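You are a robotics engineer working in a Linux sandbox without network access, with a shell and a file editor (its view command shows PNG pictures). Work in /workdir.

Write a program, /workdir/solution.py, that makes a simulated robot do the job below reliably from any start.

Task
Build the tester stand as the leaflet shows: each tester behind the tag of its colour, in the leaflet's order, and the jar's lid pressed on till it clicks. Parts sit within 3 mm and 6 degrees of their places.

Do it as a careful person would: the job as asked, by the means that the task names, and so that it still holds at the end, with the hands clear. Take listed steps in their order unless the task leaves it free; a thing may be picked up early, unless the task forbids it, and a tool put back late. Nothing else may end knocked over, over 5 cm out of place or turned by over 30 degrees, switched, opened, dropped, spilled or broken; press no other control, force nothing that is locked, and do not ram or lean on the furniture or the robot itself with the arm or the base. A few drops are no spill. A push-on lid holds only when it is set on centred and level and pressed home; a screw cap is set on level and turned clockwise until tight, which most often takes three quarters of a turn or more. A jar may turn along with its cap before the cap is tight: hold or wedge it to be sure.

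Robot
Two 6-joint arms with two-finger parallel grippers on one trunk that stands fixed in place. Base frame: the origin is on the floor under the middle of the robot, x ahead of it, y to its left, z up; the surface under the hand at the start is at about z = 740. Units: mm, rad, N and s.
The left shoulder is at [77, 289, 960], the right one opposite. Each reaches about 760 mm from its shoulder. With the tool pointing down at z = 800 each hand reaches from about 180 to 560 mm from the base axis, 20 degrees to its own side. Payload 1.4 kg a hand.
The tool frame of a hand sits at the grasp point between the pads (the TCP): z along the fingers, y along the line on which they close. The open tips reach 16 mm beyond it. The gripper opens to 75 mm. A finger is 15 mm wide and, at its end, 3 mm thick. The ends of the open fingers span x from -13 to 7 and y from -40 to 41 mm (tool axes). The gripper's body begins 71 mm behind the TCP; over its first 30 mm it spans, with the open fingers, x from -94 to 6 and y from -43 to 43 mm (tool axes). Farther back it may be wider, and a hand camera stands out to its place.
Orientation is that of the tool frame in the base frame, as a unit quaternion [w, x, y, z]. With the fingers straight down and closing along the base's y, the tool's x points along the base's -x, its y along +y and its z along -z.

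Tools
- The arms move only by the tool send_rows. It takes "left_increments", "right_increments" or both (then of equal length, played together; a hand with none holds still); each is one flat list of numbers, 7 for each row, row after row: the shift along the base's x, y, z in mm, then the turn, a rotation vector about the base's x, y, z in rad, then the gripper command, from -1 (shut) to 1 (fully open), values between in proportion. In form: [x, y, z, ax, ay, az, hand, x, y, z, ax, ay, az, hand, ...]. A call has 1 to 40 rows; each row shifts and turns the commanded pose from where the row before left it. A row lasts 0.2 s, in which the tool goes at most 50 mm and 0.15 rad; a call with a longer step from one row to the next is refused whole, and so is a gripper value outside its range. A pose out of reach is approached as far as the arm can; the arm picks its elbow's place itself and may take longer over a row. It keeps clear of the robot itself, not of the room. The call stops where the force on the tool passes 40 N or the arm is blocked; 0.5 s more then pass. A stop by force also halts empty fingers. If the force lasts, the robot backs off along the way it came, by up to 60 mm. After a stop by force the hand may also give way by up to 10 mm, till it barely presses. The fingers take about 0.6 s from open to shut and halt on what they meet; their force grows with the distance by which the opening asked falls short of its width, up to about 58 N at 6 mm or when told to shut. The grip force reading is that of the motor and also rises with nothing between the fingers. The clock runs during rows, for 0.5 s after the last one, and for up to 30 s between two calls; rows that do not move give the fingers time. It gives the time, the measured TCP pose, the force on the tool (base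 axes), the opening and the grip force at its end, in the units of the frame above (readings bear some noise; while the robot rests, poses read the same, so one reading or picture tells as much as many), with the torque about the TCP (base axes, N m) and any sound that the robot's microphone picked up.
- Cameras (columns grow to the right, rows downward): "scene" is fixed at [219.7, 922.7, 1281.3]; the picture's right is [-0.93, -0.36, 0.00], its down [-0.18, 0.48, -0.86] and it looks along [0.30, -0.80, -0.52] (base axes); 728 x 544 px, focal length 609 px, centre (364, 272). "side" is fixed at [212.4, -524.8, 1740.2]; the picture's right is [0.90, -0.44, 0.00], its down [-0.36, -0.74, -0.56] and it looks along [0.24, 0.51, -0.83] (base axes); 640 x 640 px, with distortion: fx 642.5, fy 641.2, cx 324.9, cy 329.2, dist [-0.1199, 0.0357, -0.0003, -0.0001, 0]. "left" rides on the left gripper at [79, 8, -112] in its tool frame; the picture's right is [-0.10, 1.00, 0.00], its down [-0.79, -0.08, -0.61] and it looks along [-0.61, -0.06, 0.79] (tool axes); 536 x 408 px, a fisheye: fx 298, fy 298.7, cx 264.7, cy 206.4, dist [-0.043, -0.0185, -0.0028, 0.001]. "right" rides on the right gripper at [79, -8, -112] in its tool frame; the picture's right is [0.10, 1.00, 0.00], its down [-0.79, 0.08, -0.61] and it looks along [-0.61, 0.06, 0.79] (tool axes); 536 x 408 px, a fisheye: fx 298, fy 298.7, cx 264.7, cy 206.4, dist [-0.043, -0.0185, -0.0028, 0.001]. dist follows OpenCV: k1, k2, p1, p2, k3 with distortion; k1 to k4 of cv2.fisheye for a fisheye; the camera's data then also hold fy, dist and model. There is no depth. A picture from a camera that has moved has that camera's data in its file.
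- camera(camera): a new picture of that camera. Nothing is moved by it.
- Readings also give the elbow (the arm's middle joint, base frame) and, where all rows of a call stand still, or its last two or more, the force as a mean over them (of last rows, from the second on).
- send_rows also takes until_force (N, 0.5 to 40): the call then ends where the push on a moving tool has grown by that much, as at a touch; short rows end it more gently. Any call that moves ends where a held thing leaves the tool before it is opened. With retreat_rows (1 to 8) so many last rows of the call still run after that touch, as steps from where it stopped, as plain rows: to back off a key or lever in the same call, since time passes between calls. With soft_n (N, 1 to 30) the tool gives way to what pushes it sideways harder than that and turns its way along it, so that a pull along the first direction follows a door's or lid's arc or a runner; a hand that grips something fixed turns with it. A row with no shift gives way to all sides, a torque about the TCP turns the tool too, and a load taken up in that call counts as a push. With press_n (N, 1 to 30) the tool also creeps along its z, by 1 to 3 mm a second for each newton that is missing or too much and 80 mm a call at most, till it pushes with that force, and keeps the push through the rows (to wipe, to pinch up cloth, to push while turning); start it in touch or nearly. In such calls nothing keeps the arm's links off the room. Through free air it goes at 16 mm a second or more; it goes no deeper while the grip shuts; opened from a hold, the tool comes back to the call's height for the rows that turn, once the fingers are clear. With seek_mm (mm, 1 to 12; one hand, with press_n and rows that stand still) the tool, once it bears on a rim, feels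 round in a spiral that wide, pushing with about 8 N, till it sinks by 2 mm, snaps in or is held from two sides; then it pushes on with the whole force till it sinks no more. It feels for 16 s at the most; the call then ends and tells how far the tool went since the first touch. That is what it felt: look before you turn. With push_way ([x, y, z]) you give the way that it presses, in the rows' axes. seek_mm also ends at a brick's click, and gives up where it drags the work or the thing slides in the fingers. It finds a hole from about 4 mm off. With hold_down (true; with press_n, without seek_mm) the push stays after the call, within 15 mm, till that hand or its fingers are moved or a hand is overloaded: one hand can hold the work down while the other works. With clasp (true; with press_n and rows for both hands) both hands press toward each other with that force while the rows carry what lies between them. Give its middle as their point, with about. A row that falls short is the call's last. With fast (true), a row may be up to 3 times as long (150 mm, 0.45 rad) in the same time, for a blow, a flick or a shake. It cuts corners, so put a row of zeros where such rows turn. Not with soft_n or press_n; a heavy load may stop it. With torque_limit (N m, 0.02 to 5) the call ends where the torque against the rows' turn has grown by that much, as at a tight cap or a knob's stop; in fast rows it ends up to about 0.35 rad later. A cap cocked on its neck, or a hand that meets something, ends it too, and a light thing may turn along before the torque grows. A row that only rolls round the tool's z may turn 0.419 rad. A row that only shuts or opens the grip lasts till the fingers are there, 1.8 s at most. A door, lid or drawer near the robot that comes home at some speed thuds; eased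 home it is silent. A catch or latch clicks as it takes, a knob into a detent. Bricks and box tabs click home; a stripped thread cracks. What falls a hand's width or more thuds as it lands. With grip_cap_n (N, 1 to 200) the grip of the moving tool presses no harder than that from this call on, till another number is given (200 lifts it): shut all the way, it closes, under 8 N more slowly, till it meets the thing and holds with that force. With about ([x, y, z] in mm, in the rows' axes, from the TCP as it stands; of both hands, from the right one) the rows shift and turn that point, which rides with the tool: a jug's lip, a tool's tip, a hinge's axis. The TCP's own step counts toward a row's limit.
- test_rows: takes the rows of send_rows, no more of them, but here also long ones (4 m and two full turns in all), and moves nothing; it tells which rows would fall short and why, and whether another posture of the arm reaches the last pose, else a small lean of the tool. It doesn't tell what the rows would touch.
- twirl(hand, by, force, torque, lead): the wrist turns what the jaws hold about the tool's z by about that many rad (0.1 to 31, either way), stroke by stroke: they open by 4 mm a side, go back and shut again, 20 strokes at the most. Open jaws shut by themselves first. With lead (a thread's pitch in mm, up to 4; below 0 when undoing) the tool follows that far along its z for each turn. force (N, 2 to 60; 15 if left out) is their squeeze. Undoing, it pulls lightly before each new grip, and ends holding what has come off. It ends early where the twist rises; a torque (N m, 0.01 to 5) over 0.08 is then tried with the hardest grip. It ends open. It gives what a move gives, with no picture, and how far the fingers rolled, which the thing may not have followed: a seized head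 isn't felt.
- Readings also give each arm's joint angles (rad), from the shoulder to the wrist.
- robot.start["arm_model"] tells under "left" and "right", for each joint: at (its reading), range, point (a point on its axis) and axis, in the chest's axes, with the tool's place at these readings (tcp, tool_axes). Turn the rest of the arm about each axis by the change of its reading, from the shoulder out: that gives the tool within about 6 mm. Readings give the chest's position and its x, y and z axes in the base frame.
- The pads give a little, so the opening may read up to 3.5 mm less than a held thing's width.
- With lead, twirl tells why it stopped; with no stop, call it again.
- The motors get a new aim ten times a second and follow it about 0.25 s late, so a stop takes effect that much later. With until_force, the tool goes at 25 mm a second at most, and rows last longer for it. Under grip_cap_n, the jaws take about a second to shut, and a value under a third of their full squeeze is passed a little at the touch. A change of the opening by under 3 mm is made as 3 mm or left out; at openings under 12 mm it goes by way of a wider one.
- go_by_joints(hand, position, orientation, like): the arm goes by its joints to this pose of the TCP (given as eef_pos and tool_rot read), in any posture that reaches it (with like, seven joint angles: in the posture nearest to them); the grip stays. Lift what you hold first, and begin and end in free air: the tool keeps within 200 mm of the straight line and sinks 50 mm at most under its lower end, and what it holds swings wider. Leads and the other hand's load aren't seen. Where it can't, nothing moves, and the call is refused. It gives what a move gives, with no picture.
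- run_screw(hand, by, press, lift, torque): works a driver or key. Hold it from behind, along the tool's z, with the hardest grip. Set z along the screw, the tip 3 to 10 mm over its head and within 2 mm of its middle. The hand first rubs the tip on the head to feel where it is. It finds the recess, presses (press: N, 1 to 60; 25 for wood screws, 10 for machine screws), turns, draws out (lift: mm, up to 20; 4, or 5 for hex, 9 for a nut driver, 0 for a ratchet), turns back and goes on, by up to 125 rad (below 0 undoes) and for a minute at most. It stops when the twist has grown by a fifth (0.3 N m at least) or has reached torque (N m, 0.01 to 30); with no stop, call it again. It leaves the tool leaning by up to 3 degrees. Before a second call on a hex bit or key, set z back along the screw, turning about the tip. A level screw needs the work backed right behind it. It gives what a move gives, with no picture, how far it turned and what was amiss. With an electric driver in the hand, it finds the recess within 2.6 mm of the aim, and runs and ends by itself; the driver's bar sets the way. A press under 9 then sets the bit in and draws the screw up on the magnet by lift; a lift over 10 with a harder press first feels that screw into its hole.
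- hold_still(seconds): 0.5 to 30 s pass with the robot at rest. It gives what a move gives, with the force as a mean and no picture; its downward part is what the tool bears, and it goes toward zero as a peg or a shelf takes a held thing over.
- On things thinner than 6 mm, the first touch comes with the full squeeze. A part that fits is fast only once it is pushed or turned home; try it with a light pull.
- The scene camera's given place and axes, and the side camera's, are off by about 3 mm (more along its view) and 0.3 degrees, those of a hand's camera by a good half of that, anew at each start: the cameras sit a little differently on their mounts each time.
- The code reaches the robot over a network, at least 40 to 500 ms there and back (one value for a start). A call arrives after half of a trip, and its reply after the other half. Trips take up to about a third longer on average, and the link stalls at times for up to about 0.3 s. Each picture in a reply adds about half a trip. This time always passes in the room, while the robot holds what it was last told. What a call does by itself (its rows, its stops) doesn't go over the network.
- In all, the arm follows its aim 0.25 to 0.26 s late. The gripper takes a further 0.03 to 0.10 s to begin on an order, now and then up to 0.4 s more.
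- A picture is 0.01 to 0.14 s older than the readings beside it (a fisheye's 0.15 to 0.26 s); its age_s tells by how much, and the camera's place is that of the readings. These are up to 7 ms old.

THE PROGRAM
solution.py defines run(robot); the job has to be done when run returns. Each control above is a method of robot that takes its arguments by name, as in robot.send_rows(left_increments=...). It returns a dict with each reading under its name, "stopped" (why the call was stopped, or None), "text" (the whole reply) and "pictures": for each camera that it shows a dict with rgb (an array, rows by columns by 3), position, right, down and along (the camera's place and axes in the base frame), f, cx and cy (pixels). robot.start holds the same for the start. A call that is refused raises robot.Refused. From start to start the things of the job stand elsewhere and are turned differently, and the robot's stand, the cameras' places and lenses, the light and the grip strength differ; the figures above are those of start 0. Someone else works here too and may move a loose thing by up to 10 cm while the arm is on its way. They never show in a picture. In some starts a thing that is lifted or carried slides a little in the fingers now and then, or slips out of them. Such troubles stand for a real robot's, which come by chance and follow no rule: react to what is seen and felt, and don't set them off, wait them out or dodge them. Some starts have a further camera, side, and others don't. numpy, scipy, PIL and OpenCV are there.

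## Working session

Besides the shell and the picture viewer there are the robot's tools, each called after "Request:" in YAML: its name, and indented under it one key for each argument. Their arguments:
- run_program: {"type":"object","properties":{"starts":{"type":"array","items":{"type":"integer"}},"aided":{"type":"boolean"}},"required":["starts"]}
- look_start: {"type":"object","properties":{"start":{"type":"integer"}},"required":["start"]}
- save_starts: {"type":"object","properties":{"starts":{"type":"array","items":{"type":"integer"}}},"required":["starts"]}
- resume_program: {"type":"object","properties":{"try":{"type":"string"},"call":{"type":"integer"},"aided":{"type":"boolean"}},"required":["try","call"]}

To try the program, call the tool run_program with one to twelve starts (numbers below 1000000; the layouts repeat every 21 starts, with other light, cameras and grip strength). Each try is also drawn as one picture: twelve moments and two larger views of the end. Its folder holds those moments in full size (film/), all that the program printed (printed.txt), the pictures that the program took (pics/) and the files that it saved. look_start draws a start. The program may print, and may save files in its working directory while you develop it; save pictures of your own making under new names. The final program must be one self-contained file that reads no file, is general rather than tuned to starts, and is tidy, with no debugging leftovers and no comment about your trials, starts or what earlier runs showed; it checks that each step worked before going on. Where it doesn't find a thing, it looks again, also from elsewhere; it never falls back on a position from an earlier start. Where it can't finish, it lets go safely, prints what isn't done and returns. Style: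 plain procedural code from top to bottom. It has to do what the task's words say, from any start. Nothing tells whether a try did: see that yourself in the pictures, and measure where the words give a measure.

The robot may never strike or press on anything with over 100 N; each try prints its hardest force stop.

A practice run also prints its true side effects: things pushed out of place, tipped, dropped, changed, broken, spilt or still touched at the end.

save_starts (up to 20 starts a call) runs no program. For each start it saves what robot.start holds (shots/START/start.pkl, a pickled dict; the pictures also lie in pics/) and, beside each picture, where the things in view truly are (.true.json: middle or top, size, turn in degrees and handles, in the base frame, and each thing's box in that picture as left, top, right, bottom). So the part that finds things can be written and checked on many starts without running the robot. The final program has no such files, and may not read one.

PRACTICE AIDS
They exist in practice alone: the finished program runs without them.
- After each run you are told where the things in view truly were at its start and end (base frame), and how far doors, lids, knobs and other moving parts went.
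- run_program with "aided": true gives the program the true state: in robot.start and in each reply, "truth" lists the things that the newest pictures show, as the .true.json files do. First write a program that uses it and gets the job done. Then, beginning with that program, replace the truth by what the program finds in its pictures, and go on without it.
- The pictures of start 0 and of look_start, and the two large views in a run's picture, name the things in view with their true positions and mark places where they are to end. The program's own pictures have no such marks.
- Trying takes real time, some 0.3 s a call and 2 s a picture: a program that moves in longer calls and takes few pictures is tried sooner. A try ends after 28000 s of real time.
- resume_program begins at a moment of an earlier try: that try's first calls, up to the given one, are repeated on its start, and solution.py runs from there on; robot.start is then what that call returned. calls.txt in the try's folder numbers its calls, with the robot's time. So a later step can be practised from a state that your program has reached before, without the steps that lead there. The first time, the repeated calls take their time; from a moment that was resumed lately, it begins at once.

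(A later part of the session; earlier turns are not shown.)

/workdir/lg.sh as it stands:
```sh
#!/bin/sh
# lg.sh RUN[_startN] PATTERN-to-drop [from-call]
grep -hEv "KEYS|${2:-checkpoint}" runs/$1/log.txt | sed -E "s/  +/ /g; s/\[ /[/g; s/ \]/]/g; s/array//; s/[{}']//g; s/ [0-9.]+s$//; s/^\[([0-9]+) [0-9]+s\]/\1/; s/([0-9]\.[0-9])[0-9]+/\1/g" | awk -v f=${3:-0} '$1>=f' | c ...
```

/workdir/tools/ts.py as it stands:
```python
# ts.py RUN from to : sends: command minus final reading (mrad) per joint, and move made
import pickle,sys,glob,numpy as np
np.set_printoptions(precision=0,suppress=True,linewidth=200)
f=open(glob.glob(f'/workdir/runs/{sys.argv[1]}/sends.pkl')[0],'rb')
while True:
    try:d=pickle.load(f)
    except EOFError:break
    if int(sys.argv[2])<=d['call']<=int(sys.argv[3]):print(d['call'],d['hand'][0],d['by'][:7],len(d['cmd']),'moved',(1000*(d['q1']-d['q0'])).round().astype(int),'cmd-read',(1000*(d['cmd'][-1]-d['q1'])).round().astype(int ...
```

Request:
run_program:
  starts: [0,2,3,4,5,6,7,11,13,14,15,16]
  aided: true

```text
start 0: the program ran to its end; ended at 1071 s after 625 calls; force stops 0; side effects: none; picture: runs/028_start0/film.png
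truly, at the start (base frame, mm): pink stone plinth middle [520.0, 94.0, 750.0], turned 31.0 degrees; stepped side middle [619.0, 451.0, 825.0], turned 4.0 degrees; stepped side middle [662.0, 454.0, 825.0], turned 4.0 degrees; wooden step middle [320.0, 409.0, 748.0], turned -101.0 degrees; wooden step middle [516.0, 389.0, 754.0], turned -86.0 degrees; name board middle [578.0, 393.0, 778.0], turned -86.0 degrees; red scent tag middle [475.0, -191.0, 763.0], turned -95.0 degrees; red tester middle [583.0, -270.0, 784.0], turned -95.0 degrees; orange scent tag middle [463.0, -331.0, 763.0], turned -95.0 degrees; orange tester middle [649.0, -206.0, 784.0], turned -95.0 degrees; yellow scent tag middle [435.0, -188.0, 763.0], turned -95.0 degrees; yellow tester middle [643.0, -275.0, 784.0], turned -95.0 degrees; green scent tag middle [469.0, -261.0, 763.0], turned -95.0 degrees; green tester middle [577.0, -340.0, 784.0], turned -95.0 degrees; blue scent tag middle [424.0, -327.0, 763.0], turned -95.0 degrees; blue tester middle [637.0, -345.0, 784.0], turned -95.0 degrees
truly, at the end (base frame, mm): pink stone plinth middle [412.0, 68.0, 750.0], turned -37.0 degrees; stepped side middle [505.0, 34.0, 825.0], turned -37.0 degrees; stepped side middle [352.0, 148.0, 825.0], turned -37.0 degrees; wooden step middle [407.0, 63.0, 798.0], turned -37.0 degrees; wooden step middle [438.0, 103.0, 832.0], turned -37.0 degrees; name board middle [458.0, 131.0, 905.0], turned -37.0 degrees; red scent tag middle [381.0, 125.0, 846.0], turned -37.0 degrees; red tester middle [395.0, 144.0, 864.0], turned -47.0 degrees; orange scent tag middle [428.0, 90.0, 846.0], turned -37.0 degrees; orange tester middle [442.0, 109.0, 864.0], turned -56.0 degrees; yellow scent tag middle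 [474.0, 56.0, 846.0], turned -37.0 degrees; yellow tester middle [488.0, 75.0, 864.0], turned -44.0 degrees; green scent tag middle [351.0, 84.0, 812.0], turned -37.0 degrees; green tester middle [365.0, 103.0, 830.0], turned -38.0 degrees; blue scent tag middle [397.0, 50.0, 812.0], turned -37.0 degrees; blue tester middle [411.0, 69.0, 830.0], turned -44.0 degrees
all done 625

start 2: the program ran to its end; ended at 1096 s after 647 calls; force stops 0; side effects: ts tester yellow is still touched; picture: runs/028_start2/film.png
truly, at the start (base frame, mm): pink stone plinth middle [520.0, 186.0, 750.0], turned 179.0 degrees; stepped side middle [601.0, 568.0, 825.0], turned 7.0 degrees; stepped side middle [643.0, 573.0, 825.0], turned 7.0 degrees; wooden step middle [426.0, 491.0, 754.0], turned -83.0 degrees; wooden step middle [501.0, 500.0, 754.0], turned -83.0 degrees; name board middle [563.0, 508.0, 778.0], turned -83.0 degrees; red scent tag middle [480.0, -58.0, 763.0], turned -92.0 degrees; red tester middle [592.0, -131.0, 784.0], turned -92.0 degrees; orange scent tag middle [476.0, -198.0, 763.0], turned -92.0 degrees; orange tester middle [654.0, -63.0, 784.0], turned -92.0 degrees; yellow scent tag middle [440.0, -56.0, 763.0], turned -92.0 degrees; yellow tester middle [652.0, -133.0, 784.0], turned -92.0 degrees; green scent tag middle [478.0, -128.0, 763.0], turned -92.0 degrees; green tester middle [590.0, -201.0, 784.0], turned -92.0 degrees; blue scent tag middle [436.0, -196.0, 763.0], turned -92.0 degrees; blue tester middle [650.0, -202.0, 784.0], turned -92.0 degrees
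truly, at the end (base frame, mm): pink stone plinth middle [392.0, 165.0, 750.0], turned -57.0 degrees; stepped side middle [467.0, 101.0, 825.0], turned -57.0 degrees; stepped side middle [364.0, 260.0, 825.0], turned -57.0 degrees; wooden step middle [428.0, 188.0, 832.0], turned -57.0 degrees; wooden step middle [387.0, 161.0, 798.0], turned -57.0 degrees; name board middle [458.0, 208.0, 905.0], turned -57.0 degrees; red scent tag middle [383.0, 229.0, 846.0], turned -57.0 degrees; red tester middle [402.0, 242.0, 864.0], turned -64.0 degrees; orange scent tag middle [414.0, 180.0, 846.0], turned -57.0 degrees; orange tester middle [434.0, 193.0, 864.0], turned -85.0 degrees; yellow scent tag middle [446.0, 132.0, 846.0], turned -57.0 degrees; yellow tester middle [463.0, 143.0, 884.0], turned -66.0 degrees; green scent tag middle [342.0, 201.0, 812.0], turned -58.0 degrees; green tester middle [590.0, -201.0, 784.0], turned -92.0 degrees; blue scent tag middle [373.0, 153.0, 812.0], turned -57.0 degrees; blue tester middle [650.0, -202.0, 784.0], turned -92.0 degrees
gave up the tester yellow does not go in

start 3: the program ran to its end; ended at 1106 s after 612 calls; force stops 0; side effects: none; picture: runs/028_start3/film.png
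truly, at the start (base frame, mm): pink stone plinth middle [522.0, 127.0, 750.0], turned 37.0 degrees; stepped side middle [578.0, 501.0, 825.0], turned -3.0 degrees; stepped side middle [621.0, 498.0, 825.0], turned -3.0 degrees; wooden step middle [392.0, 457.0, 754.0], turned -93.0 degrees; wooden step middle [468.0, 452.0, 754.0], turned -93.0 degrees; name board middle [530.0, 449.0, 778.0], turned -93.0 degrees; red scent tag middle [471.0, -109.0, 763.0], turned -89.0 degrees; red tester middle [587.0, -177.0, 784.0], turned -89.0 degrees; orange scent tag middle [474.0, -249.0, 763.0], turned -89.0 degrees; orange tester middle [645.0, -106.0, 784.0], turned -89.0 degrees; yellow scent tag middle [431.0, -110.0, 763.0], turned -89.0 degrees; yellow tester middle [647.0, -176.0, 784.0], turned -89.0 degrees; green scent tag middle [473.0, -179.0, 763.0], turned -89.0 degrees; green tester middle [588.0, -247.0, 784.0], turned -89.0 degrees; blue scent tag middle [434.0, -250.0, 763.0], turned -89.0 degrees; blue tester middle [648.0, -246.0, 784.0], turned -89.0 degrees
truly, at the end (base frame, mm): pink stone plinth middle [391.0, 136.0, 750.0], turned -48.0 degrees; stepped side middle [475.0, 84.0, 825.0], turned -48.0 degrees; stepped side middle [348.0, 225.0, 825.0], turned -48.0 degrees; wooden step middle [423.0, 164.0, 832.0], turned -48.0 degrees; wooden step middle [386.0, 131.0, 798.0], turned -48.0 degrees; name board middle [449.0, 188.0, 905.0], turned -48.0 degrees; red scent tag middle [373.0, 196.0, 846.0], turned -48.0 degrees; red tester middle [390.0, 212.0, 864.0], turned -57.0 degrees; orange scent tag middle [412.0, 153.0, 846.0], turned -48.0 degrees; orange tester middle [429.0, 169.0, 864.0], turned -54.0 degrees; yellow scent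 tag middle [450.0, 110.0, 846.0], turned -48.0 degrees; yellow tester middle [468.0, 126.0, 864.0], turned -54.0 degrees; green scent tag middle [335.0, 163.0, 812.0], turned -48.0 degrees; green tester middle [352.0, 178.0, 830.0], turned -37.0 degrees; blue scent tag middle [374.0, 120.0, 812.0], turned -48.0 degrees; blue tester middle [391.0, 136.0, 830.0], turned -42.0 degrees
all done 612

start 4: the program ran to its end; ended at 1270 s after 714 calls; force stops 0; side effects: none; picture: runs/028_start4/film.png
truly, at the start (base frame, mm): pink stone plinth middle [544.0, 119.0, 750.0], turned 62.0 degrees; stepped side middle [614.0, 479.0, 825.0], turned 2.0 degrees; stepped side middle [657.0, 480.0, 825.0], turned 2.0 degrees; wooden step middle [292.0, 381.0, 748.0], turned 85.0 degrees; wooden step middle [509.0, 421.0, 754.0], turned -88.0 degrees; name board middle [571.0, 423.0, 778.0], turned -88.0 degrees; red scent tag middle [485.0, -169.0, 763.0], turned -88.0 degrees; red tester middle [601.0, -236.0, 784.0], turned -88.0 degrees; orange scent tag middle [490.0, -309.0, 763.0], turned -88.0 degrees; orange tester middle [659.0, -164.0, 784.0], turned -88.0 degrees; yellow scent tag middle [445.0, -171.0, 763.0], turned -88.0 degrees; yellow tester middle [661.0, -234.0, 784.0], turned -88.0 degrees; green scent tag middle [487.0, -239.0, 763.0], turned -88.0 degrees; green tester middle [604.0, -306.0, 784.0], turned -88.0 degrees; blue scent tag middle [450.0, -311.0, 763.0], turned -88.0 degrees; blue tester middle [664.0, -304.0, 784.0], turned -88.0 degrees
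truly, at the end (base frame, mm): pink stone plinth middle [404.0, 99.0, 750.0], turned -37.0 degrees; stepped side middle [496.0, 64.0, 825.0], turned -37.0 degrees; stepped side middle [344.0, 178.0, 825.0], turned -37.0 degrees; wooden step middle [399.0, 93.0, 798.0], turned -37.0 degrees; wooden step middle [430.0, 133.0, 832.0], turned -37.0 degrees; name board middle [450.0, 162.0, 905.0], turned -37.0 degrees; red scent tag middle [374.0, 155.0, 846.0], turned -37.0 degrees; red tester middle [387.0, 174.0, 864.0], turned -40.0 degrees; orange scent tag middle [420.0, 121.0, 846.0], turned -37.0 degrees; orange tester middle [435.0, 139.0, 864.0], turned -51.0 degrees; yellow scent tag middle [467.0, 86.0, 846.0], turned -37.0 degrees; yellow tester middle [481.0, 104.0, 864.0], turned -51.0 degrees; green scent tag middle [343.0, 115.0, 812.0], turned -37.0 degrees; green tester middle [356.0, 133.0, 830.0], turned -32.0 degrees; blue scent tag middle [389.0, 80.0, 812.0], turned -37.0 degrees; blue tester middle [403.0, 99.0, 830.0], turned -38.0 degrees
gave up the cup cannot be found

start 5: the program ran to its end; ended at 1253 s after 726 calls; force stops 0; side effects: none; picture: runs/028_start5/film.png
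truly, at the start (base frame, mm): pink stone plinth middle [499.0, 75.0, 750.0], turned -137.0 degrees; stepped side middle [596.0, 457.0, 825.0], turned 5.0 degrees; stepped side middle [638.0, 460.0, 825.0], turned 5.0 degrees; wooden step middle [418.0, 387.0, 754.0], turned -85.0 degrees; wooden step middle [493.0, 393.0, 754.0], turned -85.0 degrees; name board middle [555.0, 398.0, 778.0], turned -85.0 degrees; red scent tag middle [465.0, -155.0, 763.0], turned -90.0 degrees; red tester middle [579.0, -225.0, 784.0], turned -90.0 degrees; orange scent tag middle [465.0, -295.0, 763.0], turned -90.0 degrees; orange tester middle [639.0, -155.0, 784.0], turned -90.0 degrees; yellow scent tag middle [425.0, -155.0, 763.0], turned -90.0 degrees; yellow tester middle [639.0, -225.0, 784.0], turned -90.0 degrees; green scent tag middle [465.0, -225.0, 763.0], turned -90.0 degrees; green tester middle [579.0, -295.0, 784.0], turned -90.0 degrees; blue scent tag middle [425.0, -295.0, 763.0], turned -90.0 degrees; blue tester middle [639.0, -295.0, 784.0], turned -90.0 degrees
truly, at the end (base frame, mm): pink stone plinth middle [395.0, 100.0, 750.0], turned -37.0 degrees; stepped side middle [487.0, 65.0, 825.0], turned -37.0 degrees; stepped side middle [336.0, 180.0, 825.0], turned -37.0 degrees; wooden step middle [421.0, 135.0, 832.0], turned -37.0 degrees; wooden step middle [390.0, 94.0, 798.0], turned -37.0 degrees; name board middle [442.0, 162.0, 905.0], turned -37.0 degrees; red scent tag middle [365.0, 157.0, 846.0], turned -37.0 degrees; red tester middle [379.0, 176.0, 864.0], turned -43.0 degrees; orange scent tag middle [412.0, 122.0, 846.0], turned -37.0 degrees; orange tester middle [426.0, 140.0, 864.0], turned -53.0 degrees; yellow scent tag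 middle [458.0, 86.0, 846.0], turned -37.0 degrees; yellow tester middle [472.0, 105.0, 864.0], turned -52.0 degrees; green scent tag middle [335.0, 116.0, 812.0], turned -37.0 degrees; green tester middle [348.0, 134.0, 830.0], turned -35.0 degrees; blue scent tag middle [380.0, 81.0, 812.0], turned -37.0 degrees; blue tester middle [395.0, 99.0, 830.0], turned -40.0 degrees
all done 726

start 6: the program ran to its end; ended at 277 s after 147 calls; force stops 0; side effects: ts tread is still touched; picture: runs/028_start6/film.png
truly, at the start (base frame, mm): pink stone plinth middle [506.0, 126.0, 750.0], turned 36.0 degrees; stepped side middle [616.0, 504.0, 825.0], turned 2.0 degrees; stepped side middle [659.0, 506.0, 825.0], turned 2.0 degrees; wooden step middle [315.0, 421.0, 748.0], turned -99.0 degrees; wooden step middle [511.0, 444.0, 754.0], turned -88.0 degrees; name board middle [573.0, 447.0, 778.0], turned -88.0 degrees; red scent tag middle [503.0, -164.0, 763.0], turned -91.0 degrees; red tester middle [616.0, -235.0, 784.0], turned -91.0 degrees; orange scent tag middle [501.0, -304.0, 763.0], turned -91.0 degrees; orange tester middle [677.0, -166.0, 784.0], turned -91.0 degrees; yellow scent tag middle [463.0, -163.0, 763.0], turned -91.0 degrees; yellow tester middle [676.0, -236.0, 784.0], turned -91.0 degrees; green scent tag middle [502.0, -234.0, 763.0], turned -91.0 degrees; green tester middle [615.0, -305.0, 784.0], turned -91.0 degrees; blue scent tag middle [461.0, -303.0, 763.0], turned -91.0 degrees; blue tester middle [675.0, -306.0, 784.0], turned -91.0 degrees
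truly, at the end (base frame, mm): pink stone plinth middle [404.0, 125.0, 750.0], turned -41.0 degrees; stepped side middle [494.0, 84.0, 825.0], turned -41.0 degrees; stepped side middle [350.0, 208.0, 825.0], turned -41.0 degrees; wooden step middle [330.0, 513.0, 776.0], turned -99.0 degrees; wooden step middle [511.0, 444.0, 754.0], turned -88.0 degrees; name board middle [573.0, 447.0, 778.0], turned -88.0 degrees; red scent tag middle [503.0, -164.0, 763.0], turned -91.0 degrees; red tester middle [616.0, -235.0, 784.0], turned -91.0 degrees; orange scent tag middle [501.0, -304.0, 763.0], turned -91.0 degrees; orange tester middle [677.0, -166.0, 784.0], turned -91.0 degrees; yellow scent tag middle [463.0, -163.0, 763.0], turned -91.0 degrees; yellow tester middle [676.0, -236.0, 784.0], turned -91.0 degrees; green scent tag middle [502.0, -234.0, 763.0], turned -91.0 degrees; green tester middle [615.0, -305.0, 784.0], turned -91.0 degrees; blue scent tag middle [461.0, -303.0, 763.0], turned -91.0 degrees; blue tester middle [675.0, -306.0, 784.0], turned -91.0 degrees
gave up the left hand has no free way

start 7: the program ran to its end; ended at 1371 s after 737 calls; force stops 0; side effects: none; picture: runs/028_start7/film.png
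truly, at the start (base frame, mm): pink stone plinth middle [472.0, 35.0, 750.0], turned 121.0 degrees; stepped side middle [582.0, 401.0, 825.0], turned 4.0 degrees; stepped side middle [625.0, 404.0, 825.0], turned 4.0 degrees; wooden step middle [404.0, 332.0, 754.0], turned -86.0 degrees; wooden step middle [479.0, 338.0, 754.0], turned -86.0 degrees; name board middle [541.0, 342.0, 778.0], turned -86.0 degrees; red scent tag middle [485.0, -230.0, 763.0], turned -93.0 degrees; red tester middle [594.0, -306.0, 784.0], turned -93.0 degrees; orange scent tag middle [476.0, -370.0, 763.0], turned -93.0 degrees; orange tester middle [658.0, -240.0, 784.0], turned -93.0 degrees; yellow scent tag middle [445.0, -227.0, 763.0], turned -93.0 degrees; yellow tester middle [654.0, -310.0, 784.0], turned -93.0 degrees; green scent tag middle [480.0, -300.0, 763.0], turned -93.0 degrees; green tester middle [590.0, -376.0, 784.0], turned -93.0 degrees; blue scent tag middle [436.0, -367.0, 763.0], turned -93.0 degrees; blue tester middle [650.0, -380.0, 784.0], turned -93.0 degrees
truly, at the end (base frame, mm): pink stone plinth middle [407.0, 27.0, 750.0], turned -36.0 degrees; stepped side middle [499.0, -6.0, 825.0], turned -36.0 degrees; stepped side middle [345.0, 105.0, 825.0], turned -36.0 degrees; wooden step middle [431.0, 62.0, 832.0], turned -36.0 degrees; wooden step middle [402.0, 21.0, 798.0], turned -36.0 degrees; name board middle [452.0, 90.0, 905.0], turned -36.0 degrees; red scent tag middle [375.0, 82.0, 846.0], turned -36.0 degrees; red tester middle [388.0, 102.0, 864.0], turned -42.0 degrees; orange scent tag middle [422.0, 49.0, 846.0], turned -36.0 degrees; orange tester middle [436.0, 68.0, 864.0], turned -54.0 degrees; yellow scent tag middle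 [469.0, 15.0, 846.0], turned -36.0 degrees; yellow tester middle [483.0, 34.0, 864.0], turned -42.0 degrees; green scent tag middle [346.0, 42.0, 812.0], turned -35.0 degrees; green tester middle [359.0, 61.0, 830.0], turned -33.0 degrees; blue scent tag middle [393.0, 8.0, 812.0], turned -36.0 degrees; blue tester middle [405.0, 27.0, 830.0], turned -41.0 degrees
all done 737

start 11: the program ran to its end; ended at 1052 s after 596 calls; force stops 0; side effects: none; picture: runs/028_start11/film.png
truly, at the start (base frame, mm): pink stone plinth middle [542.0, 142.0, 750.0], turned -96.0 degrees; stepped side middle [620.0, 476.0, 825.0], turned -3.0 degrees; stepped side middle [663.0, 474.0, 825.0], turned -3.0 degrees; wooden step middle [307.0, 339.0, 748.0], turned -69.0 degrees; wooden step middle [475.0, 415.0, 754.0], turned -83.0 degrees; name board middle [572.0, 423.0, 778.0], turned -93.0 degrees; red scent tag middle [469.0, -129.0, 763.0], turned -91.0 degrees; red tester middle [582.0, -202.0, 784.0], turned -91.0 degrees; orange scent tag middle [466.0, -269.0, 763.0], turned -91.0 degrees; orange tester middle [643.0, -133.0, 784.0], turned -91.0 degrees; yellow scent tag middle [429.0, -129.0, 763.0], turned -91.0 degrees; yellow tester middle [642.0, -203.0, 784.0], turned -91.0 degrees; green scent tag middle [468.0, -199.0, 763.0], turned -91.0 degrees; green tester middle [580.0, -272.0, 784.0], turned -91.0 degrees; blue scent tag middle [426.0, -269.0, 763.0], turned -91.0 degrees; blue tester middle [640.0, -273.0, 784.0], turned -91.0 degrees
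truly, at the end (base frame, mm): pink stone plinth middle [402.0, 113.0, 750.0], turned -49.0 degrees; stepped side middle [485.0, 60.0, 825.0], turned -49.0 degrees; stepped side middle [360.0, 203.0, 825.0], turned -49.0 degrees; wooden step middle [434.0, 141.0, 832.0], turned -49.0 degrees; wooden step middle [396.0, 109.0, 798.0], turned -49.0 degrees; name board middle [460.0, 165.0, 905.0], turned -49.0 degrees; red scent tag middle [384.0, 174.0, 846.0], turned -49.0 degrees; red tester middle [402.0, 190.0, 864.0], turned -59.0 degrees; orange scent tag middle [422.0, 131.0, 846.0], turned -49.0 degrees; orange tester middle [440.0, 146.0, 864.0], turned -70.0 degrees; yellow scent tag middle [461.0, 87.0, 846.0], turned -49.0 degrees; yellow tester middle [477.0, 102.0, 864.0], turned -57.0 degrees; green scent tag middle [346.0, 142.0, 812.0], turned -49.0 degrees; green tester middle [363.0, 157.0, 830.0], turned -39.0 degrees; blue scent tag middle [384.0, 99.0, 812.0], turned -49.0 degrees; blue tester middle [401.0, 114.0, 830.0], turned -44.0 degrees
all done 596

start 13: the program ran to its end; ended at 1211 s after 676 calls; force stops 0; side effects: none; picture: runs/028_start13/film.png
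truly, at the start (base frame, mm): pink stone plinth middle [481.0, 27.0, 750.0], turned 179.0 degrees; stepped side middle [633.0, 417.0, 825.0], turned 0.0 degrees; stepped side middle [676.0, 417.0, 825.0], turned 0.0 degrees; wooden step middle [291.0, 267.0, 748.0], turned 105.0 degrees; wooden step middle [526.0, 363.0, 754.0], turned -90.0 degrees; name board middle [588.0, 362.0, 778.0], turned -90.0 degrees; red scent tag middle [475.0, -214.0, 763.0], turned -92.0 degrees; red tester middle [586.0, -289.0, 784.0], turned -92.0 degrees; orange scent tag middle [469.0, -354.0, 763.0], turned -92.0 degrees; orange tester middle [648.0, -221.0, 784.0], turned -92.0 degrees; yellow scent tag middle [435.0, -213.0, 763.0], turned -92.0 degrees; yellow tester middle [646.0, -291.0, 784.0], turned -92.0 degrees; green scent tag middle [472.0, -284.0, 763.0], turned -92.0 degrees; green tester middle [583.0, -359.0, 784.0], turned -92.0 degrees; blue scent tag middle [429.0, -353.0, 763.0], turned -92.0 degrees; blue tester middle [643.0, -361.0, 784.0], turned -92.0 degrees
truly, at the end (base frame, mm): pink stone plinth middle [403.0, 40.0, 750.0], turned -56.0 degrees; stepped side middle [479.0, -22.0, 825.0], turned -56.0 degrees; stepped side middle [372.0, 135.0, 825.0], turned -56.0 degrees; wooden step middle [438.0, 64.0, 832.0], turned -56.0 degrees; wooden step middle [397.0, 36.0, 798.0], turned -56.0 degrees; name board middle [467.0, 85.0, 905.0], turned -56.0 degrees; red scent tag middle [392.0, 103.0, 846.0], turned -56.0 degrees; red tester middle [412.0, 116.0, 864.0], turned -57.0 degrees; orange scent tag middle [425.0, 55.0, 846.0], turned -56.0 degrees; orange tester middle [444.0, 68.0, 864.0], turned -56.0 degrees; yellow scent tag middle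 [458.0, 7.0, 846.0], turned -56.0 degrees; yellow tester middle [477.0, 21.0, 864.0], turned -56.0 degrees; green scent tag middle [351.0, 75.0, 812.0], turned -56.0 degrees; green tester middle [370.0, 87.0, 830.0], turned -35.0 degrees; blue scent tag middle [384.0, 27.0, 812.0], turned -56.0 degrees; blue tester middle [403.0, 40.0, 830.0], turned -42.0 degrees
all done 676

start 14: the program ran to its end; ended at 1168 s after 679 calls; force stops 0; side effects: none; picture: runs/028_start14/film.png
truly, at the start (base frame, mm): pink stone plinth middle [557.0, 97.0, 750.0], turned -170.0 degrees; stepped side middle [610.0, 440.0, 825.0], turned 0.0 degrees; stepped side middle [653.0, 440.0, 825.0], turned 0.0 degrees; wooden step middle [309.0, 270.0, 748.0], turned 87.0 degrees; wooden step middle [503.0, 385.0, 754.0], turned -90.0 degrees; name board middle [565.0, 385.0, 778.0], turned -90.0 degrees; red scent tag middle [469.0, -157.0, 763.0], turned -92.0 degrees; red tester middle [581.0, -230.0, 784.0], turned -92.0 degrees; orange scent tag middle [464.0, -296.0, 763.0], turned -92.0 degrees; orange tester middle [643.0, -162.0, 784.0], turned -92.0 degrees; yellow scent tag middle [429.0, -155.0, 763.0], turned -92.0 degrees; yellow tester middle [640.0, -232.0, 784.0], turned -92.0 degrees; green scent tag middle [467.0, -226.0, 763.0], turned -92.0 degrees; green tester middle [578.0, -300.0, 784.0], turned -92.0 degrees; blue scent tag middle [424.0, -295.0, 763.0], turned -92.0 degrees; blue tester middle [638.0, -302.0, 784.0], turned -92.0 degrees
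truly, at the end (base frame, mm): pink stone plinth middle [413.0, 70.0, 750.0], turned -57.0 degrees; stepped side middle [487.0, 6.0, 825.0], turned -57.0 degrees; stepped side middle [384.0, 165.0, 825.0], turned -57.0 degrees; wooden step middle [406.0, 66.0, 798.0], turned -57.0 degrees; wooden step middle [449.0, 94.0, 832.0], turned -57.0 degrees; name board middle [478.0, 113.0, 905.0], turned -57.0 degrees; red scent tag middle [404.0, 134.0, 846.0], turned -57.0 degrees; red tester middle [423.0, 146.0, 864.0], turned -60.0 degrees; orange scent tag middle [435.0, 85.0, 846.0], turned -57.0 degrees; orange tester middle [455.0, 98.0, 864.0], turned -60.0 degrees; yellow scent tag middle [467.0, 37.0, 846.0], turned -57.0 degrees; yellow tester middle [487.0, 50.0, 864.0], turned -59.0 degrees; green scent tag middle [361.0, 106.0, 812.0], turned -57.0 degrees; green tester middle [380.0, 118.0, 830.0], turned -39.0 degrees; blue scent tag middle [393.0, 57.0, 812.0], turned -57.0 degrees; blue tester middle [413.0, 70.0, 830.0], turned -46.0 degrees
all done 679

start 15: the program ran to its end; ended at 1087 s after 623 calls; force stops 0; side effects: none; picture: runs/028_start15/film.png
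truly, at the start (base frame, mm): pink stone plinth middle [497.0, 123.0, 750.0], turned -92.0 degrees; stepped side middle [623.0, 492.0, 825.0], turned 1.0 degrees; stepped side middle [666.0, 493.0, 825.0], turned 1.0 degrees; wooden step middle [442.0, 433.0, 754.0], turned -89.0 degrees; wooden step middle [518.0, 435.0, 754.0], turned -89.0 degrees; name board middle [580.0, 436.0, 778.0], turned -89.0 degrees; red scent tag middle [481.0, -107.0, 763.0], turned -93.0 degrees; red tester middle [591.0, -183.0, 784.0], turned -93.0 degrees; orange scent tag middle [473.0, -247.0, 763.0], turned -93.0 degrees; orange tester middle [655.0, -116.0, 784.0], turned -93.0 degrees; yellow scent tag middle [441.0, -105.0, 763.0], turned -93.0 degrees; yellow tester middle [651.0, -186.0, 784.0], turned -93.0 degrees; green scent tag middle [477.0, -177.0, 763.0], turned -93.0 degrees; green tester middle [587.0, -253.0, 784.0], turned -93.0 degrees; blue scent tag middle [433.0, -245.0, 763.0], turned -93.0 degrees; blue tester middle [647.0, -256.0, 784.0], turned -93.0 degrees
truly, at the end (base frame, mm): pink stone plinth middle [403.0, 124.0, 750.0], turned -54.0 degrees; stepped side middle [481.0, 63.0, 825.0], turned -54.0 degrees; stepped side middle [370.0, 217.0, 825.0], turned -54.0 degrees; wooden step middle [438.0, 149.0, 832.0], turned -54.0 degrees; wooden step middle [397.0, 119.0, 798.0], turned -54.0 degrees; name board middle [466.0, 170.0, 905.0], turned -54.0 degrees; red scent tag middle [391.0, 186.0, 846.0], turned -54.0 degrees; red tester middle [409.0, 199.0, 864.0], turned -74.0 degrees; orange scent tag middle [424.0, 139.0, 846.0], turned -54.0 degrees; orange tester middle [444.0, 153.0, 864.0], turned -72.0 degrees; yellow scent tag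 middle [460.0, 92.0, 846.0], turned -54.0 degrees; yellow tester middle [478.0, 106.0, 864.0], turned -60.0 degrees; green scent tag middle [350.0, 156.0, 812.0], turned -54.0 degrees; green tester middle [369.0, 170.0, 830.0], turned -42.0 degrees; blue scent tag middle [384.0, 110.0, 812.0], turned -54.0 degrees; blue tester middle [403.0, 123.0, 830.0], turned -47.0 degrees
all done 623

start 16: the program ran to its end; ended at 1126 s after 658 calls; force stops 0; side effects: none; picture: runs/028_start16/film.png
truly, at the start (base frame, mm): pink stone plinth middle [496.0, 30.0, 750.0], turned 154.0 degrees; stepped side middle [607.0, 430.0, 825.0], turned 3.0 degrees; stepped side middle [650.0, 432.0, 825.0], turned 3.0 degrees; wooden step middle [312.0, 345.0, 748.0], turned -85.0 degrees; wooden step middle [502.0, 370.0, 754.0], turned -87.0 degrees; name board middle [564.0, 373.0, 778.0], turned -87.0 degrees; red scent tag middle [473.0, -222.0, 763.0], turned -88.0 degrees; red tester middle [589.0, -287.0, 784.0], turned -88.0 degrees; orange scent tag middle [478.0, -362.0, 763.0], turned -88.0 degrees; orange tester middle [647.0, -215.0, 784.0], turned -88.0 degrees; yellow scent tag middle [433.0, -224.0, 763.0], turned -88.0 degrees; yellow tester middle [649.0, -285.0, 784.0], turned -88.0 degrees; green scent tag middle [475.0, -292.0, 763.0], turned -88.0 degrees; green tester middle [592.0, -357.0, 784.0], turned -88.0 degrees; blue scent tag middle [438.0, -363.0, 763.0], turned -88.0 degrees; blue tester middle [652.0, -355.0, 784.0], turned -88.0 degrees
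truly, at the end (base frame, mm): pink stone plinth middle [411.0, 34.0, 750.0], turned -49.0 degrees; stepped side middle [495.0, -19.0, 825.0], turned -49.0 degrees; stepped side middle [370.0, 124.0, 825.0], turned -49.0 degrees; wooden step middle [405.0, 29.0, 798.0], turned -49.0 degrees; wooden step middle [443.0, 62.0, 832.0], turned -49.0 degrees; name board middle [470.0, 86.0, 905.0], turned -49.0 degrees; red scent tag middle [393.0, 95.0, 846.0], turned -49.0 degrees; red tester middle [411.0, 110.0, 864.0], turned -40.0 degrees; orange scent tag middle [431.0, 52.0, 846.0], turned -49.0 degrees; orange tester middle [449.0, 67.0, 864.0], turned -53.0 degrees; yellow scent tag middle [469.0, 8.0, 846.0], turned -49.0 degrees; yellow tester middle [487.0, 24.0, 864.0], turned -52.0 degrees; green scent tag middle [355.0, 62.0, 812.0], turned -48.0 degrees; green tester middle [372.0, 78.0, 830.0], turned -31.0 degrees; blue scent tag middle [393.0, 19.0, 812.0], turned -49.0 degrees; blue tester middle [411.0, 34.0, 830.0], turned -38.0 degrees
all done 658
```

```bash
cd /workdir; grep -HE "TROUBLE|!!|tight" runs/028_*/log.txt | sed -E 's/runs.028_start//; s/.log.txt:\[([0-9]+) [0-9]+s\]/ \1/; s/TROUBLE//' | cut -c1-110 | awk '{k=$1" "$3$4$5$6$7; if(k!=p)print; p=k}' | head -70; echo; ./lg.sh 028_start6 "checkpoint" 118 | head -40
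```

```text
0 85 tight route left -4.4
11 55 tight route left -4.9
11 147 tight route left -10.7
13 152 tight route left -10.2
13 378 tight route right -0.3
13 605 tight route left -0.2
14 129 tight route left -4.9
15 25  the fingers missed the plinth
15 64 tight route left -2.0
15 150  the step 1 does not go in
16 97 !! None ["right hand out of reach, approached as far as the arm can: row 18 (row 18: the arm would meet 
16 114  the fingers missed the plinth
16 143 tight route left -8.8
2 178  the step 2 is not where it was
2 493  the tester yellow does not go in
3 89 tight route left -2.2
3 521  the cup is not where it was
4 66  the fingers missed the plinth
4 123 tight route left -3.9
4 226  the fingers missed the board
4 310  the board does not go in
4 657 !! stopped in row 5 (left hand): the held thing left the tool; the commanded pose is now the measured on
4 657  the cup slipped out of the fingers
4 670  the cup cannot be found
5 121 tight route left -1.4
5 212  the step 1 does not go in
5 584  the fingers missed the tester blue
6 39  the fingers missed the plinth
6 90 tight route left -3.0
6 133  the step 1 is not where it was
6 147 tight route left -100.0
6 147  the left hand has no free way
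6 147 tight route left -100.0
6 147  the left hand has no free way
6 147 tight route left -100.0
6 147  the left hand has no free way
6 147 tight route left -100.0
6 147  the left hand has no free way
6 147 tight route left -100.0
6 147  the left hand has no free way
7 131 tight route left -9.5
7 662  the lid is not where it was
7 675  the lid cannot be found

118 look left right tray: 0.9, left tray: 0.7, plinth: 1.0, side 2: 0.9
120 look left left tray: 0.8, right tray: 0.9, plinth: 0.9, side 2: 0.9
121 look right plinth: 0.9, left tray: 0.9, step 1: 0.9, right tray: 0.2, side 2: 0.9
124 aimed [0.8 -0.1 0.4 0.2 -0.2 -0.2]
125 pressed [-0.4 -0.3 0.2 -0.0 0.1 -0.1] 0.3
127 relaxed [0.7 -1.1 0.8 -0.0 -0.0 -0.0]
130 look right plinth: 0.9, left tray: 0.9, step 1: 0.8, right tray: 0.2, side 2: 0.9
131 look left plinth: 0.9, right tray: 0.9, left tray: 0.8, side 2: 0.9
131 DONE side 2 [-0.1 0.3 0.0 0.1 -0.1 0.0] lean 0.1 (([-0.2, -0.7, 0. , -0.]), 0)
131 PICK step 1 [5.0 6.1 7.1] [0. 0. 19.] 10.0
133 look left left tray: 0.9, plinth: 0.8, step 1: 0.1
133 TROUBLE the step 1 is not where it was
134 look scene left tray: 0.8, right tray: 0.9, plinth: 0.9
134 guess step 1 [317. 429. -99.] 0.4 316 320
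134 guess step 1 [331. 515. -99.] 0.9 361 361
134 guess step 1 [331. 515. -99.] 0.9 361 361
134 guess step 1 [331. 515. 81.] 0.7 360 360
134 PICK step 1 [-98.1 9.2 -100.] [0. 0. 19.] 15.0
137 look left left tray: 0.9, step 1: 0.9
137 guess step 1 [331. 515. -99.] 0.9 337 491
137 guess step 1 [331. 515. 81.] 0.4 349 492
140 look left left tray: 0.9, step 1: 0.9
144 shut [0.5 -0.3 -0.6 -0.1 0.2 0.2] 47.9
146 watch right 0.5 [327.9 39.6 944.3 -59.0 124.0 24.4] 2
147 tight route left -100.0
147 TROUBLE the left hand has no free way
147 watch right 0.6 None 0
147 tight route left -100.0
147 TROUBLE the left hand has no free way
147 watch right 0.6 None 0
147 tight route left -100.0
147 TROUBLE the left hand has no free way
147 watch right 0.6 None 0
147 tight route left -100.0
147 TROUBLE the left hand has no free way
147 watch right 0.6 None 0
147 tight route left -100.0
147 TROUBLE the left hand has no free way
147 GAVE UP the left hand has no free way
```

```bash
cd /workdir && ./lg.sh 028_start2 "checkpoint|guess" 0 | awk '/PICK tester yellow/{f=1} f' | head -36;  echo; ./lg.sh 028_start4 "checkpoint" 0 | grep FOUND; ./lg.sh 028_start4 "checkpoint" 0 | awk '/DONE tester purple/{f=1} f' | head -30
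```

```text
452 PICK tester yellow [9.3 10. 9.8] [0. 0. 67.6] 50.0
454 look right right tray: 0.9, tester yellow: 0.9
456 look right right tray: 0.9, tester yellow: 0.7
461 shut [-3.7 0.0 0.0 -0.1 -0.3 -0.0] 17.0
463 watch left 0.3 [331.8 254.9 1101.7 52.7 141.7 -14.1] 2
466 look right plinth: 0.8, left tray: 0.8, tester yellow: 0.9
468 look right plinth: 0.8, left tray: 0.8, tester yellow: 0.9
469 look left plinth: 0.8, right tray: 0.8, left tray: 0.9, tester yellow: 0.7
472 aimed [-1.1 2.2 1.5 0.3 0.0 0.1]
473 pressed [0.9 -6.4 -1.7 -1.3 -0.3 0.2] -1.5
477 look right plinth: 0.8, left tray: 0.9, tester yellow: 0.8
479 look right plinth: 0.8, left tray: 0.9, tester yellow: 0.8
480 look left plinth: 0.8, right tray: 0.8, left tray: 0.8, tester yellow: 0.2
482 aimed [0.6 -0.2 0. -0.1 -0.1 -0.1]
483 pressed [2.8 -6.6 -1.7 -1.1 -0.6 -0.0] -1.4
487 look right plinth: 0.8, left tray: 0.9, tester yellow: 0.9
489 look right plinth: 0.8, left tray: 0.9, tester yellow: 0.8
490 look left plinth: 0.8, right tray: 0.8, left tray: 0.8, tester yellow: 0.3
490 aimed [-0.4 -0.3 0.1 -0.1 -0.1 0.0]
491 pressed [0.9 -7.9 -1.5 -1.2 -0.4 0.2] -1.2
493 TROUBLE the tester yellow does not go in
493 watch left 0.4 None 0
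495 look right plinth: 0.8, left tray: 0.9, tester yellow: 0.9
497 look right plinth: 0.8, left tray: 0.9, tester yellow: 0.8
498 look left plinth: 0.8, right tray: 0.8, left tray: 0.8, tester yellow: 0.6
500 aimed [0.0 0.3 0.6 0.1 0.1 -0.0]
501 pressed [2.6 -5.6 -1.5 -0.8 -0.6 -0.2] -1.3
505 look right plinth: 0.8, left tray: 0.9, tester yellow: 0.9
507 look right plinth: 0.8, left tray: 0.9, tester yellow: 0.8
508 look left plinth: 0.8, right tray: 0.8, left tray: 0.8, tester yellow: 0.4
511 aimed [-0.9 -0.1 0.4 0.0 0.1 0.0]
512 pressed [1.7 -8.5 -1.6 -1.3 -0.5 0.3] -1.3
516 look right plinth: 0.8, left tray: 0.9, tester yellow: 0.9
518 look right plinth: 0.8, left tray: 0.9, tester yellow: 0.9
519 look left plinth: 0.8, right tray: 0.8, left tray: 0.8, tester yellow: 0.4
520 aimed [-0.3 -0.3 -0.1 0.1 0.0 0.0]

11 FOUND pl 5/0 | le 5/0 | ri 5/0 | st 4/0 | st 5/0 | cup l [106, 67] | jar r [-40, -64] | lid r [40, -64]
642 DONE tester purple [-0.0 -0.1 0. 0.7 0.0 21.9] lean -0.0 None
642 PICK cup [8.3 9.7 7.3] [0. 0. 52.] 30.0
645 look left left tray: 0.8, cup: 0.7
648 look left left tray: 0.8, cup: 0.7
655 shut [-3. -3.4 -1.7 0.1 -0.3 0.0] 38.9
657 !! stopped in row 5 (left hand): the held thing left the tool; the commanded pose is now the measured one []
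657 TROUBLE the cup slipped out of the fingers
657 watch left 0.1 [585.1 359.4 895.6 48.9 142.9 -13.1] 2
660 look left plinth: 0.8, left tray: 0.7, right tray: 0.8
660 guess cup [635. 313. -180.] 0.3 74 74
660 guess cup [595. 343. -180.] 0.6 87 87
660 guess cup [673. 270. 180.] 0.4 80 80
660 guess cup [774. 251. 180.] 0.6 63 63
660 guess cup [623. 308. 180.] 0.3 95 95
660 guess cup [774. 250. 180.] 0.6 63 63
660 guess cup [774. 251. 180.] 0.6 63 63
661 look scene plinth: 0.8, left tray: 0.9, right tray: 0.9
661 guess cup [620. 311. -180.] 0.5 45 45
661 guess cup [610. 322. -180.] 0.6 49 49
661 guess cup [610. 322. -180.] 0.6 49 49
661 guess cup [611. 320. 180.] 0.6 50 50
661 guess cup [639. 291. 180.] 0.3 49 53
661 guess cup [649. 271. -180.] 0.4 46 47
662 look side plinth: 0.7, right tray: 0.8, left tray: 0.7
662 guess cup [644. 323. -180.] 0.0 32 33
662 guess cup [589. 382. 180.] -1.0 24 34
662 guess cup [761. 284. -180.] 0.5 42 42
662 guess cup [596. 399. 180.] 0.5 27 34
662 guess cup [585. 380. -180.] -1.0 22 34
662 guess cup [760. 284. -180.] 0.5 42 42
```

```bash
cd /workdir && python tools/ts.py 028_start4 649 657; S=380 python tools/vl.py 028_start4 648:cup:150 660:cup:200 661:cup:100 662:cup:100; ./lg.sh 028_start3 "checkpoint" 519 | head -14; ./lg.sh 028_start7 "checkpoint" 660 | cut -c1-70| head -70
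```

```text
649 l glide 1 moved [ -1   0   3 -17   1  -8] cmd-read [  0 -33  35 -20 -12  -7] F [ 2.  0. -1.]
650 l glide 1 moved [0 0 0 1 0 0] cmd-read [ -1 -38  42 -22 -13  -8] F [ 1.  0. -0.]
651 l glide 1 moved [-1  0  0  0 -3 -3] cmd-read [ -1 -44  50 -24 -11  -6] F [ 3. -0.  0.]
652 l glide 6 moved [  0  77 -48 -31   4   6] cmd-read [ -2 -10  43 -46  -3   0] F [-5. -0.  1.]
653 l glide 1 moved [  0  -4  16 -18  -5  -3] cmd-read [ -2 -18  52 -35 -10  -9] F [ 2. -0. -0.]
654 l glide 1 moved [-1  4  8 -7 -1 -1] cmd-read [ -2  -9  45 -31   2  -9] F [-2.  1.  1.]
655 l grip 3 moved [ 5 -2 -2  2  2  3] cmd-read [  2 -20  32 -16  -1   2] F [-2. -0.  1.]
656 l squeeze 3 moved [ 1 -1 -5  6  0 -1] cmd-read [  6 -21  35 -20   1   5] F [1. 0. 0.]
519 look right plinth: 0.8, left tray: 0.9, right tray: 0.4, tester purple: 0.8
519 DONE tester purple [0.1 -0.1 -0. 1.1 -0.3 13.9] lean 0.0 None
519 PICK cup [9.2 8.4 9.1] [0. 0. 52.] 10.0
521 look left left tray: 0.8, plinth: 0.8, cup: 0.4
521 TROUBLE the cup is not where it was
521 watch left 0.2 [547.0 315.4 908.4 -63.8 153.1 8.4] 2
523 look left left tray: 0.7
523 guess cup [565. 341. 180.] 0.7 99 99
523 guess cup [565. 341. 180.] 0.8 98 98
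523 guess cup [541. 319. -180.] 0.4 99 99
523 guess cup [583. 447. 180.] 0.3 42 70
523 guess cup [565. 341. 180.] 0.8 98 98
523 guess cup [540. 319. -180.] 0.4 99 99
523 guess cup [556. 456. -180.] 0.2 37 63
660 look right plinth: 0.9, right tray: 0.7, jar: 0.9
660 DONE jar [-0.2 0.0 -0. -0.6 0.2 105.6] lean -0.0 None
660 PICK lid [0.5 2.5 9.7] [0. 0. 18.5] 40.0
662 look right right tray: 0.9, plinth: 0.8, left tray: 0.9, lid: 0.1
662 TROUBLE the lid is not where it was
662 watch right -0.1 [532.5 -158.1 943.4 11.7 149.6 -3.1] 2
665 look right plinth: 0.8, right tray: 0.8
665 guess lid [657. -201. -180.] 0.2 43 43
665 guess lid [642. -308. -180.] 0.4 37 37
665 guess lid [618. -254. 180.] 0.0 35 35
665 guess lid [646. -245. 180.] 0.3 39 39
665 guess lid [612. -306. 180.] 0.3 32 32
665 guess lid [766. -99. -180.] 0.5 39 39
665 guess lid [658. -218. -180.] 0.5 43 43
666 look scene plinth: 0.8, left tray: 0.9, right tray: 0.9
666 guess lid [651. -185. -180.] -1.0 0 28
666 guess lid [541. -310. 180.] -1.0 9 21
666 guess lid [759. -101. 180.] 0.8 22 22
666 guess lid [760. -103. 180.] 0.7 21 21
666 guess lid [684. -156. 180.] 0.6 17 21
666 guess lid [527. -271. 180.] -1.0 4 23
666 guess lid [534. -299. 180.] -1.0 6 21
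667 look side right tray: 0.6, plinth: 0.6, left tray: 0.7
667 guess lid [650. -186. -180.] 0.2 33 33
667 guess lid [670. -243. 180.] 0.2 32 32
667 guess lid [601. -250. 180.] 0.3 34 34
667 guess lid [680. -212. 180.] 0.4 35 35
667 guess lid [663. -310. -180.] 0.3 33 33
667 guess lid [753. -48. -180.] 0.4 38 38
667 guess lid [748. -59. -180.] 0.4 38 38
667 watch right 0.2 [555.8 -232.1 856.0 -66.7 152.0 8.7] 2
669 look right plinth: 0.8, right tray: 0.7
669 guess lid [650. -186. 180.] 0.0 54 54
669 guess lid [653. -253. 180.] 0.4 51 51
669 guess lid [661. -322. 180.] 0.3 43 43
669 guess lid [659. -214. -180.] 0.4 43 48
669 guess lid [861. 38. 180.] -1.0 15 22
669 guess lid [661. -305. 180.] 0.2 41 41
669 guess lid [607. -363. 180.] 0.6 34 51
669 watch right -0.3 [511.0 -82.8 999.9 2.8 149.9 -0.7] 2
671 look right plinth: 0.8, right tray: 0.8, left tray: 0.9
671 guess lid [650. -186. 180.] 0.0 44 44
671 guess lid [636. -378. 180.] 0.3 25 25
671 guess lid [640. -312. -180.] 0.4 28 28
671 guess lid [645. -247. 180.] 0.4 32 32
671 guess lid [660. -189. -180.] 0.5 41 41
671 guess lid [525. -344. -180.] 1.0 19 40
671 guess lid [769. -105. -180.] 0.4 36 36
671 watch right -0.1 [521.1 -211.2 999.9 22.8 148.4 -6.1] 2
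673 look right right tray: 0.9
673 guess lid [650. -186. 180.] 0.0 42 42
673 guess lid [606. -386. 180.] 0.3 29 29
673 guess lid [631. -384. 180.] 0.3 30 30
673 guess lid [637. -312. 180.] 0.1 33 33
673 guess lid [833. -31. -180.] 0.5 31 31
673 guess lid [615. -243. 180.] 0.4 31 31
673 guess lid [644. -238. 180.] 0.2 34 34
673 watch right 0.0 [536.7 -111.3 851.6 -54.1 141.3 14.5] 2
675 look right plinth: 0.7, right tray: 0.4
675 guess lid [650. -186. 180.] 0.0 61 61
675 guess lid [617. -205. -180.] 0.4 58 58
675 guess lid [651. -208. 180.] 0.3 55 55
675 guess lid [661. -207. 180.] 0.2 48 48
675 guess lid [675. -186. 180.] 0.1 54 54
675 guess lid [661. -189. 180.] 0.1 56 56
675 guess lid [741. -98. -180.] 0.4 47 47
675 TROUBLE the lid cannot be found
675 watch right -0.1 [531.2 -158.9 943.3 11.8 149.6 -3.1] 2
677 look right plinth: 0.8, right tray: 0.8
677 guess lid [650. -186. 180.] 0.0 49 49
```

View /workdir/viz/v.png

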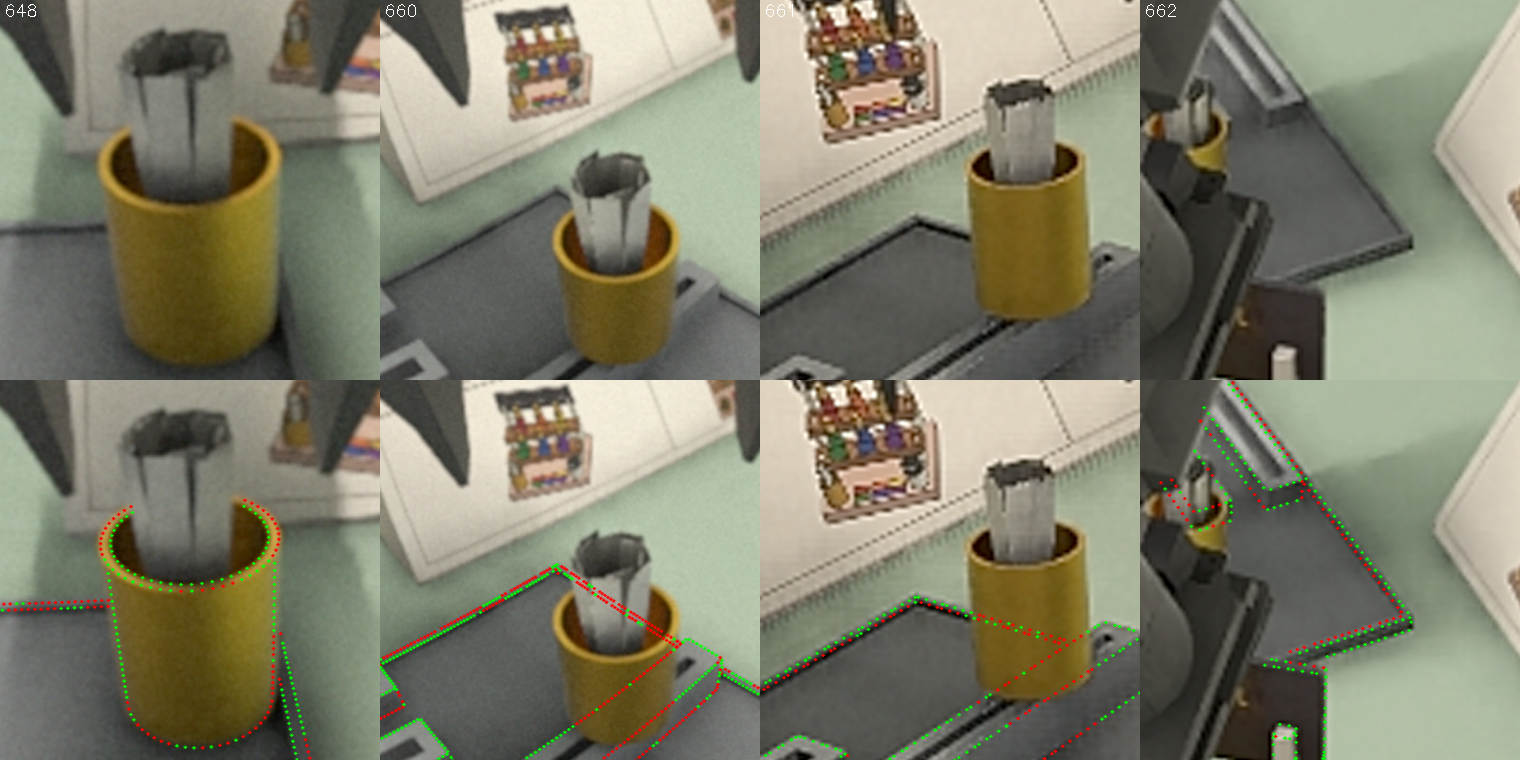

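```bash
cd /workdir && python tools/te.py 028_start2 tester_yellow 450 500 | cut -c1-170; S=380 python tools/vl.py 028_start2 468:tester_yellow 469:tester_yellow 479:tester_yellow 480:tester_yellow
```

```text
451 left -9 belief-true [ 0.5 -0.2 -0.1] sigma [0.4 0.4 0.2] tilt 0 [334.2   4.  -79.8   0.2  -0.  -34.8] base [-0.1  0.9  0.1]
452 right -9 belief-true [ 0.5 -0.3 -0.1] sigma [0.4 0.5 0.2] tilt 0 [334.2   3.8 -79.8   0.2  -0.  -34.8] base [-0.1  0.9  0.1]
454 right 0.94 belief-true [ 0.6 -0.2 -0.1] sigma [0.4 0.5 0.2] tilt 0 [334.3   3.9 -79.8   0.2  -0.  -34.8] base [-0.1  0.9  0.1]
456 right 0.76 belief-true [ 0.6 -0.2 -0.1] sigma [0.4 0.5 0.2] tilt 0 [334.4   3.9 -79.8   0.2  -0.  -34.8] base [-0.1  0.9  0.1]
466 right 0.9 belief-true [ 1.2 -3.5 -0.2] sigma [0.9 2.4 0.4] tilt 10 [ -0.9  -4.3  43.    5.4   0.7 -15.3] base [-0.1  0.9  0.1]
468 right 0.95 belief-true [ 0.9 -2.6 -1.9] sigma [1.1 2.4 0.4] tilt 14 [ -0.1   5.3  18.9  10.8   1.2 -14.8] base [-0.   0.9  0.1]
469 left 0.77 belief-true [ 0.5 -0.1 -1.4] sigma [0.5 0.7 0.3] tilt 14 [ -0.8   9.9  19.8  14.    2.3 -14.7] base [-0.1  0.9  0.1]
477 right 0.88 belief-true [ 0.1 -1.8 -1.9] sigma [0.6 0.9 0.4] tilt 13 [  2.9   5.3  44.7   9.4   1.2 -15. ] base [-0.4  0.8  0.1]
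479 right 0.88 belief-true [ 0.5 -1.7 -2. ] sigma [0.5 0.8 0.3] tilt 13 [  1.3   4.5  19.7   9.6   1.3 -14.9] base [-0.3  0.8  0. ]
480 left 0.25 belief-true [ 0.5 -1.7 -2. ] sigma [0.5 0.8 0.3] tilt 13 [  1.3   4.6  19.7   9.6   1.3 -14.9] base [-0.3  0.7  0. ]
487 right 0.93 belief-true [ 0.2 -2.3 -1.6] sigma [0.6 0.9 0.4] tilt 15 [ -0.7   3.8  44.1   9.9   1.3 -14.8] base [-0.   0.7  0. ]
489 right 0.88 belief-true [ 0.5 -2.3 -1.5] sigma [0.5 0.9 0.3] tilt 15 [ -0.4   3.9  19.2   9.8   1.2 -14.8] base [0.  0.7 0. ]
490 left 0.33 belief-true [ 0.3 -2.3 -1.5] sigma [0.5 0.9 0.3] tilt 15 [ -0.4   3.9  19.2   9.8   1.2 -14.8] base [-0.1  0.6  0. ]
495 right 0.93 belief-true [-0.4 -1.8 -1.1] sigma [0.6 1.  0.4] tilt 13 [  2.    4.1  44.5   9.9   1.1 -15.5] base [-0.9  0.6  0. ]
497 right 0.86 belief-true [-0.8 -1.4 -1.1] sigma [0.5 0.9 0.3] tilt 13 [ -0.3   4.3  20.6   9.8   1.6 -15.3] base [-0.8  0.6  0. ]
498 left 0.6 belief-true [-0.7 -0.3 -1. ] sigma [0.5 0.7 0.3] tilt 13 [ -0.4   5.6  20.7  10.1   1.7 -15.3] base [-0.6  0.6  0. ]
```

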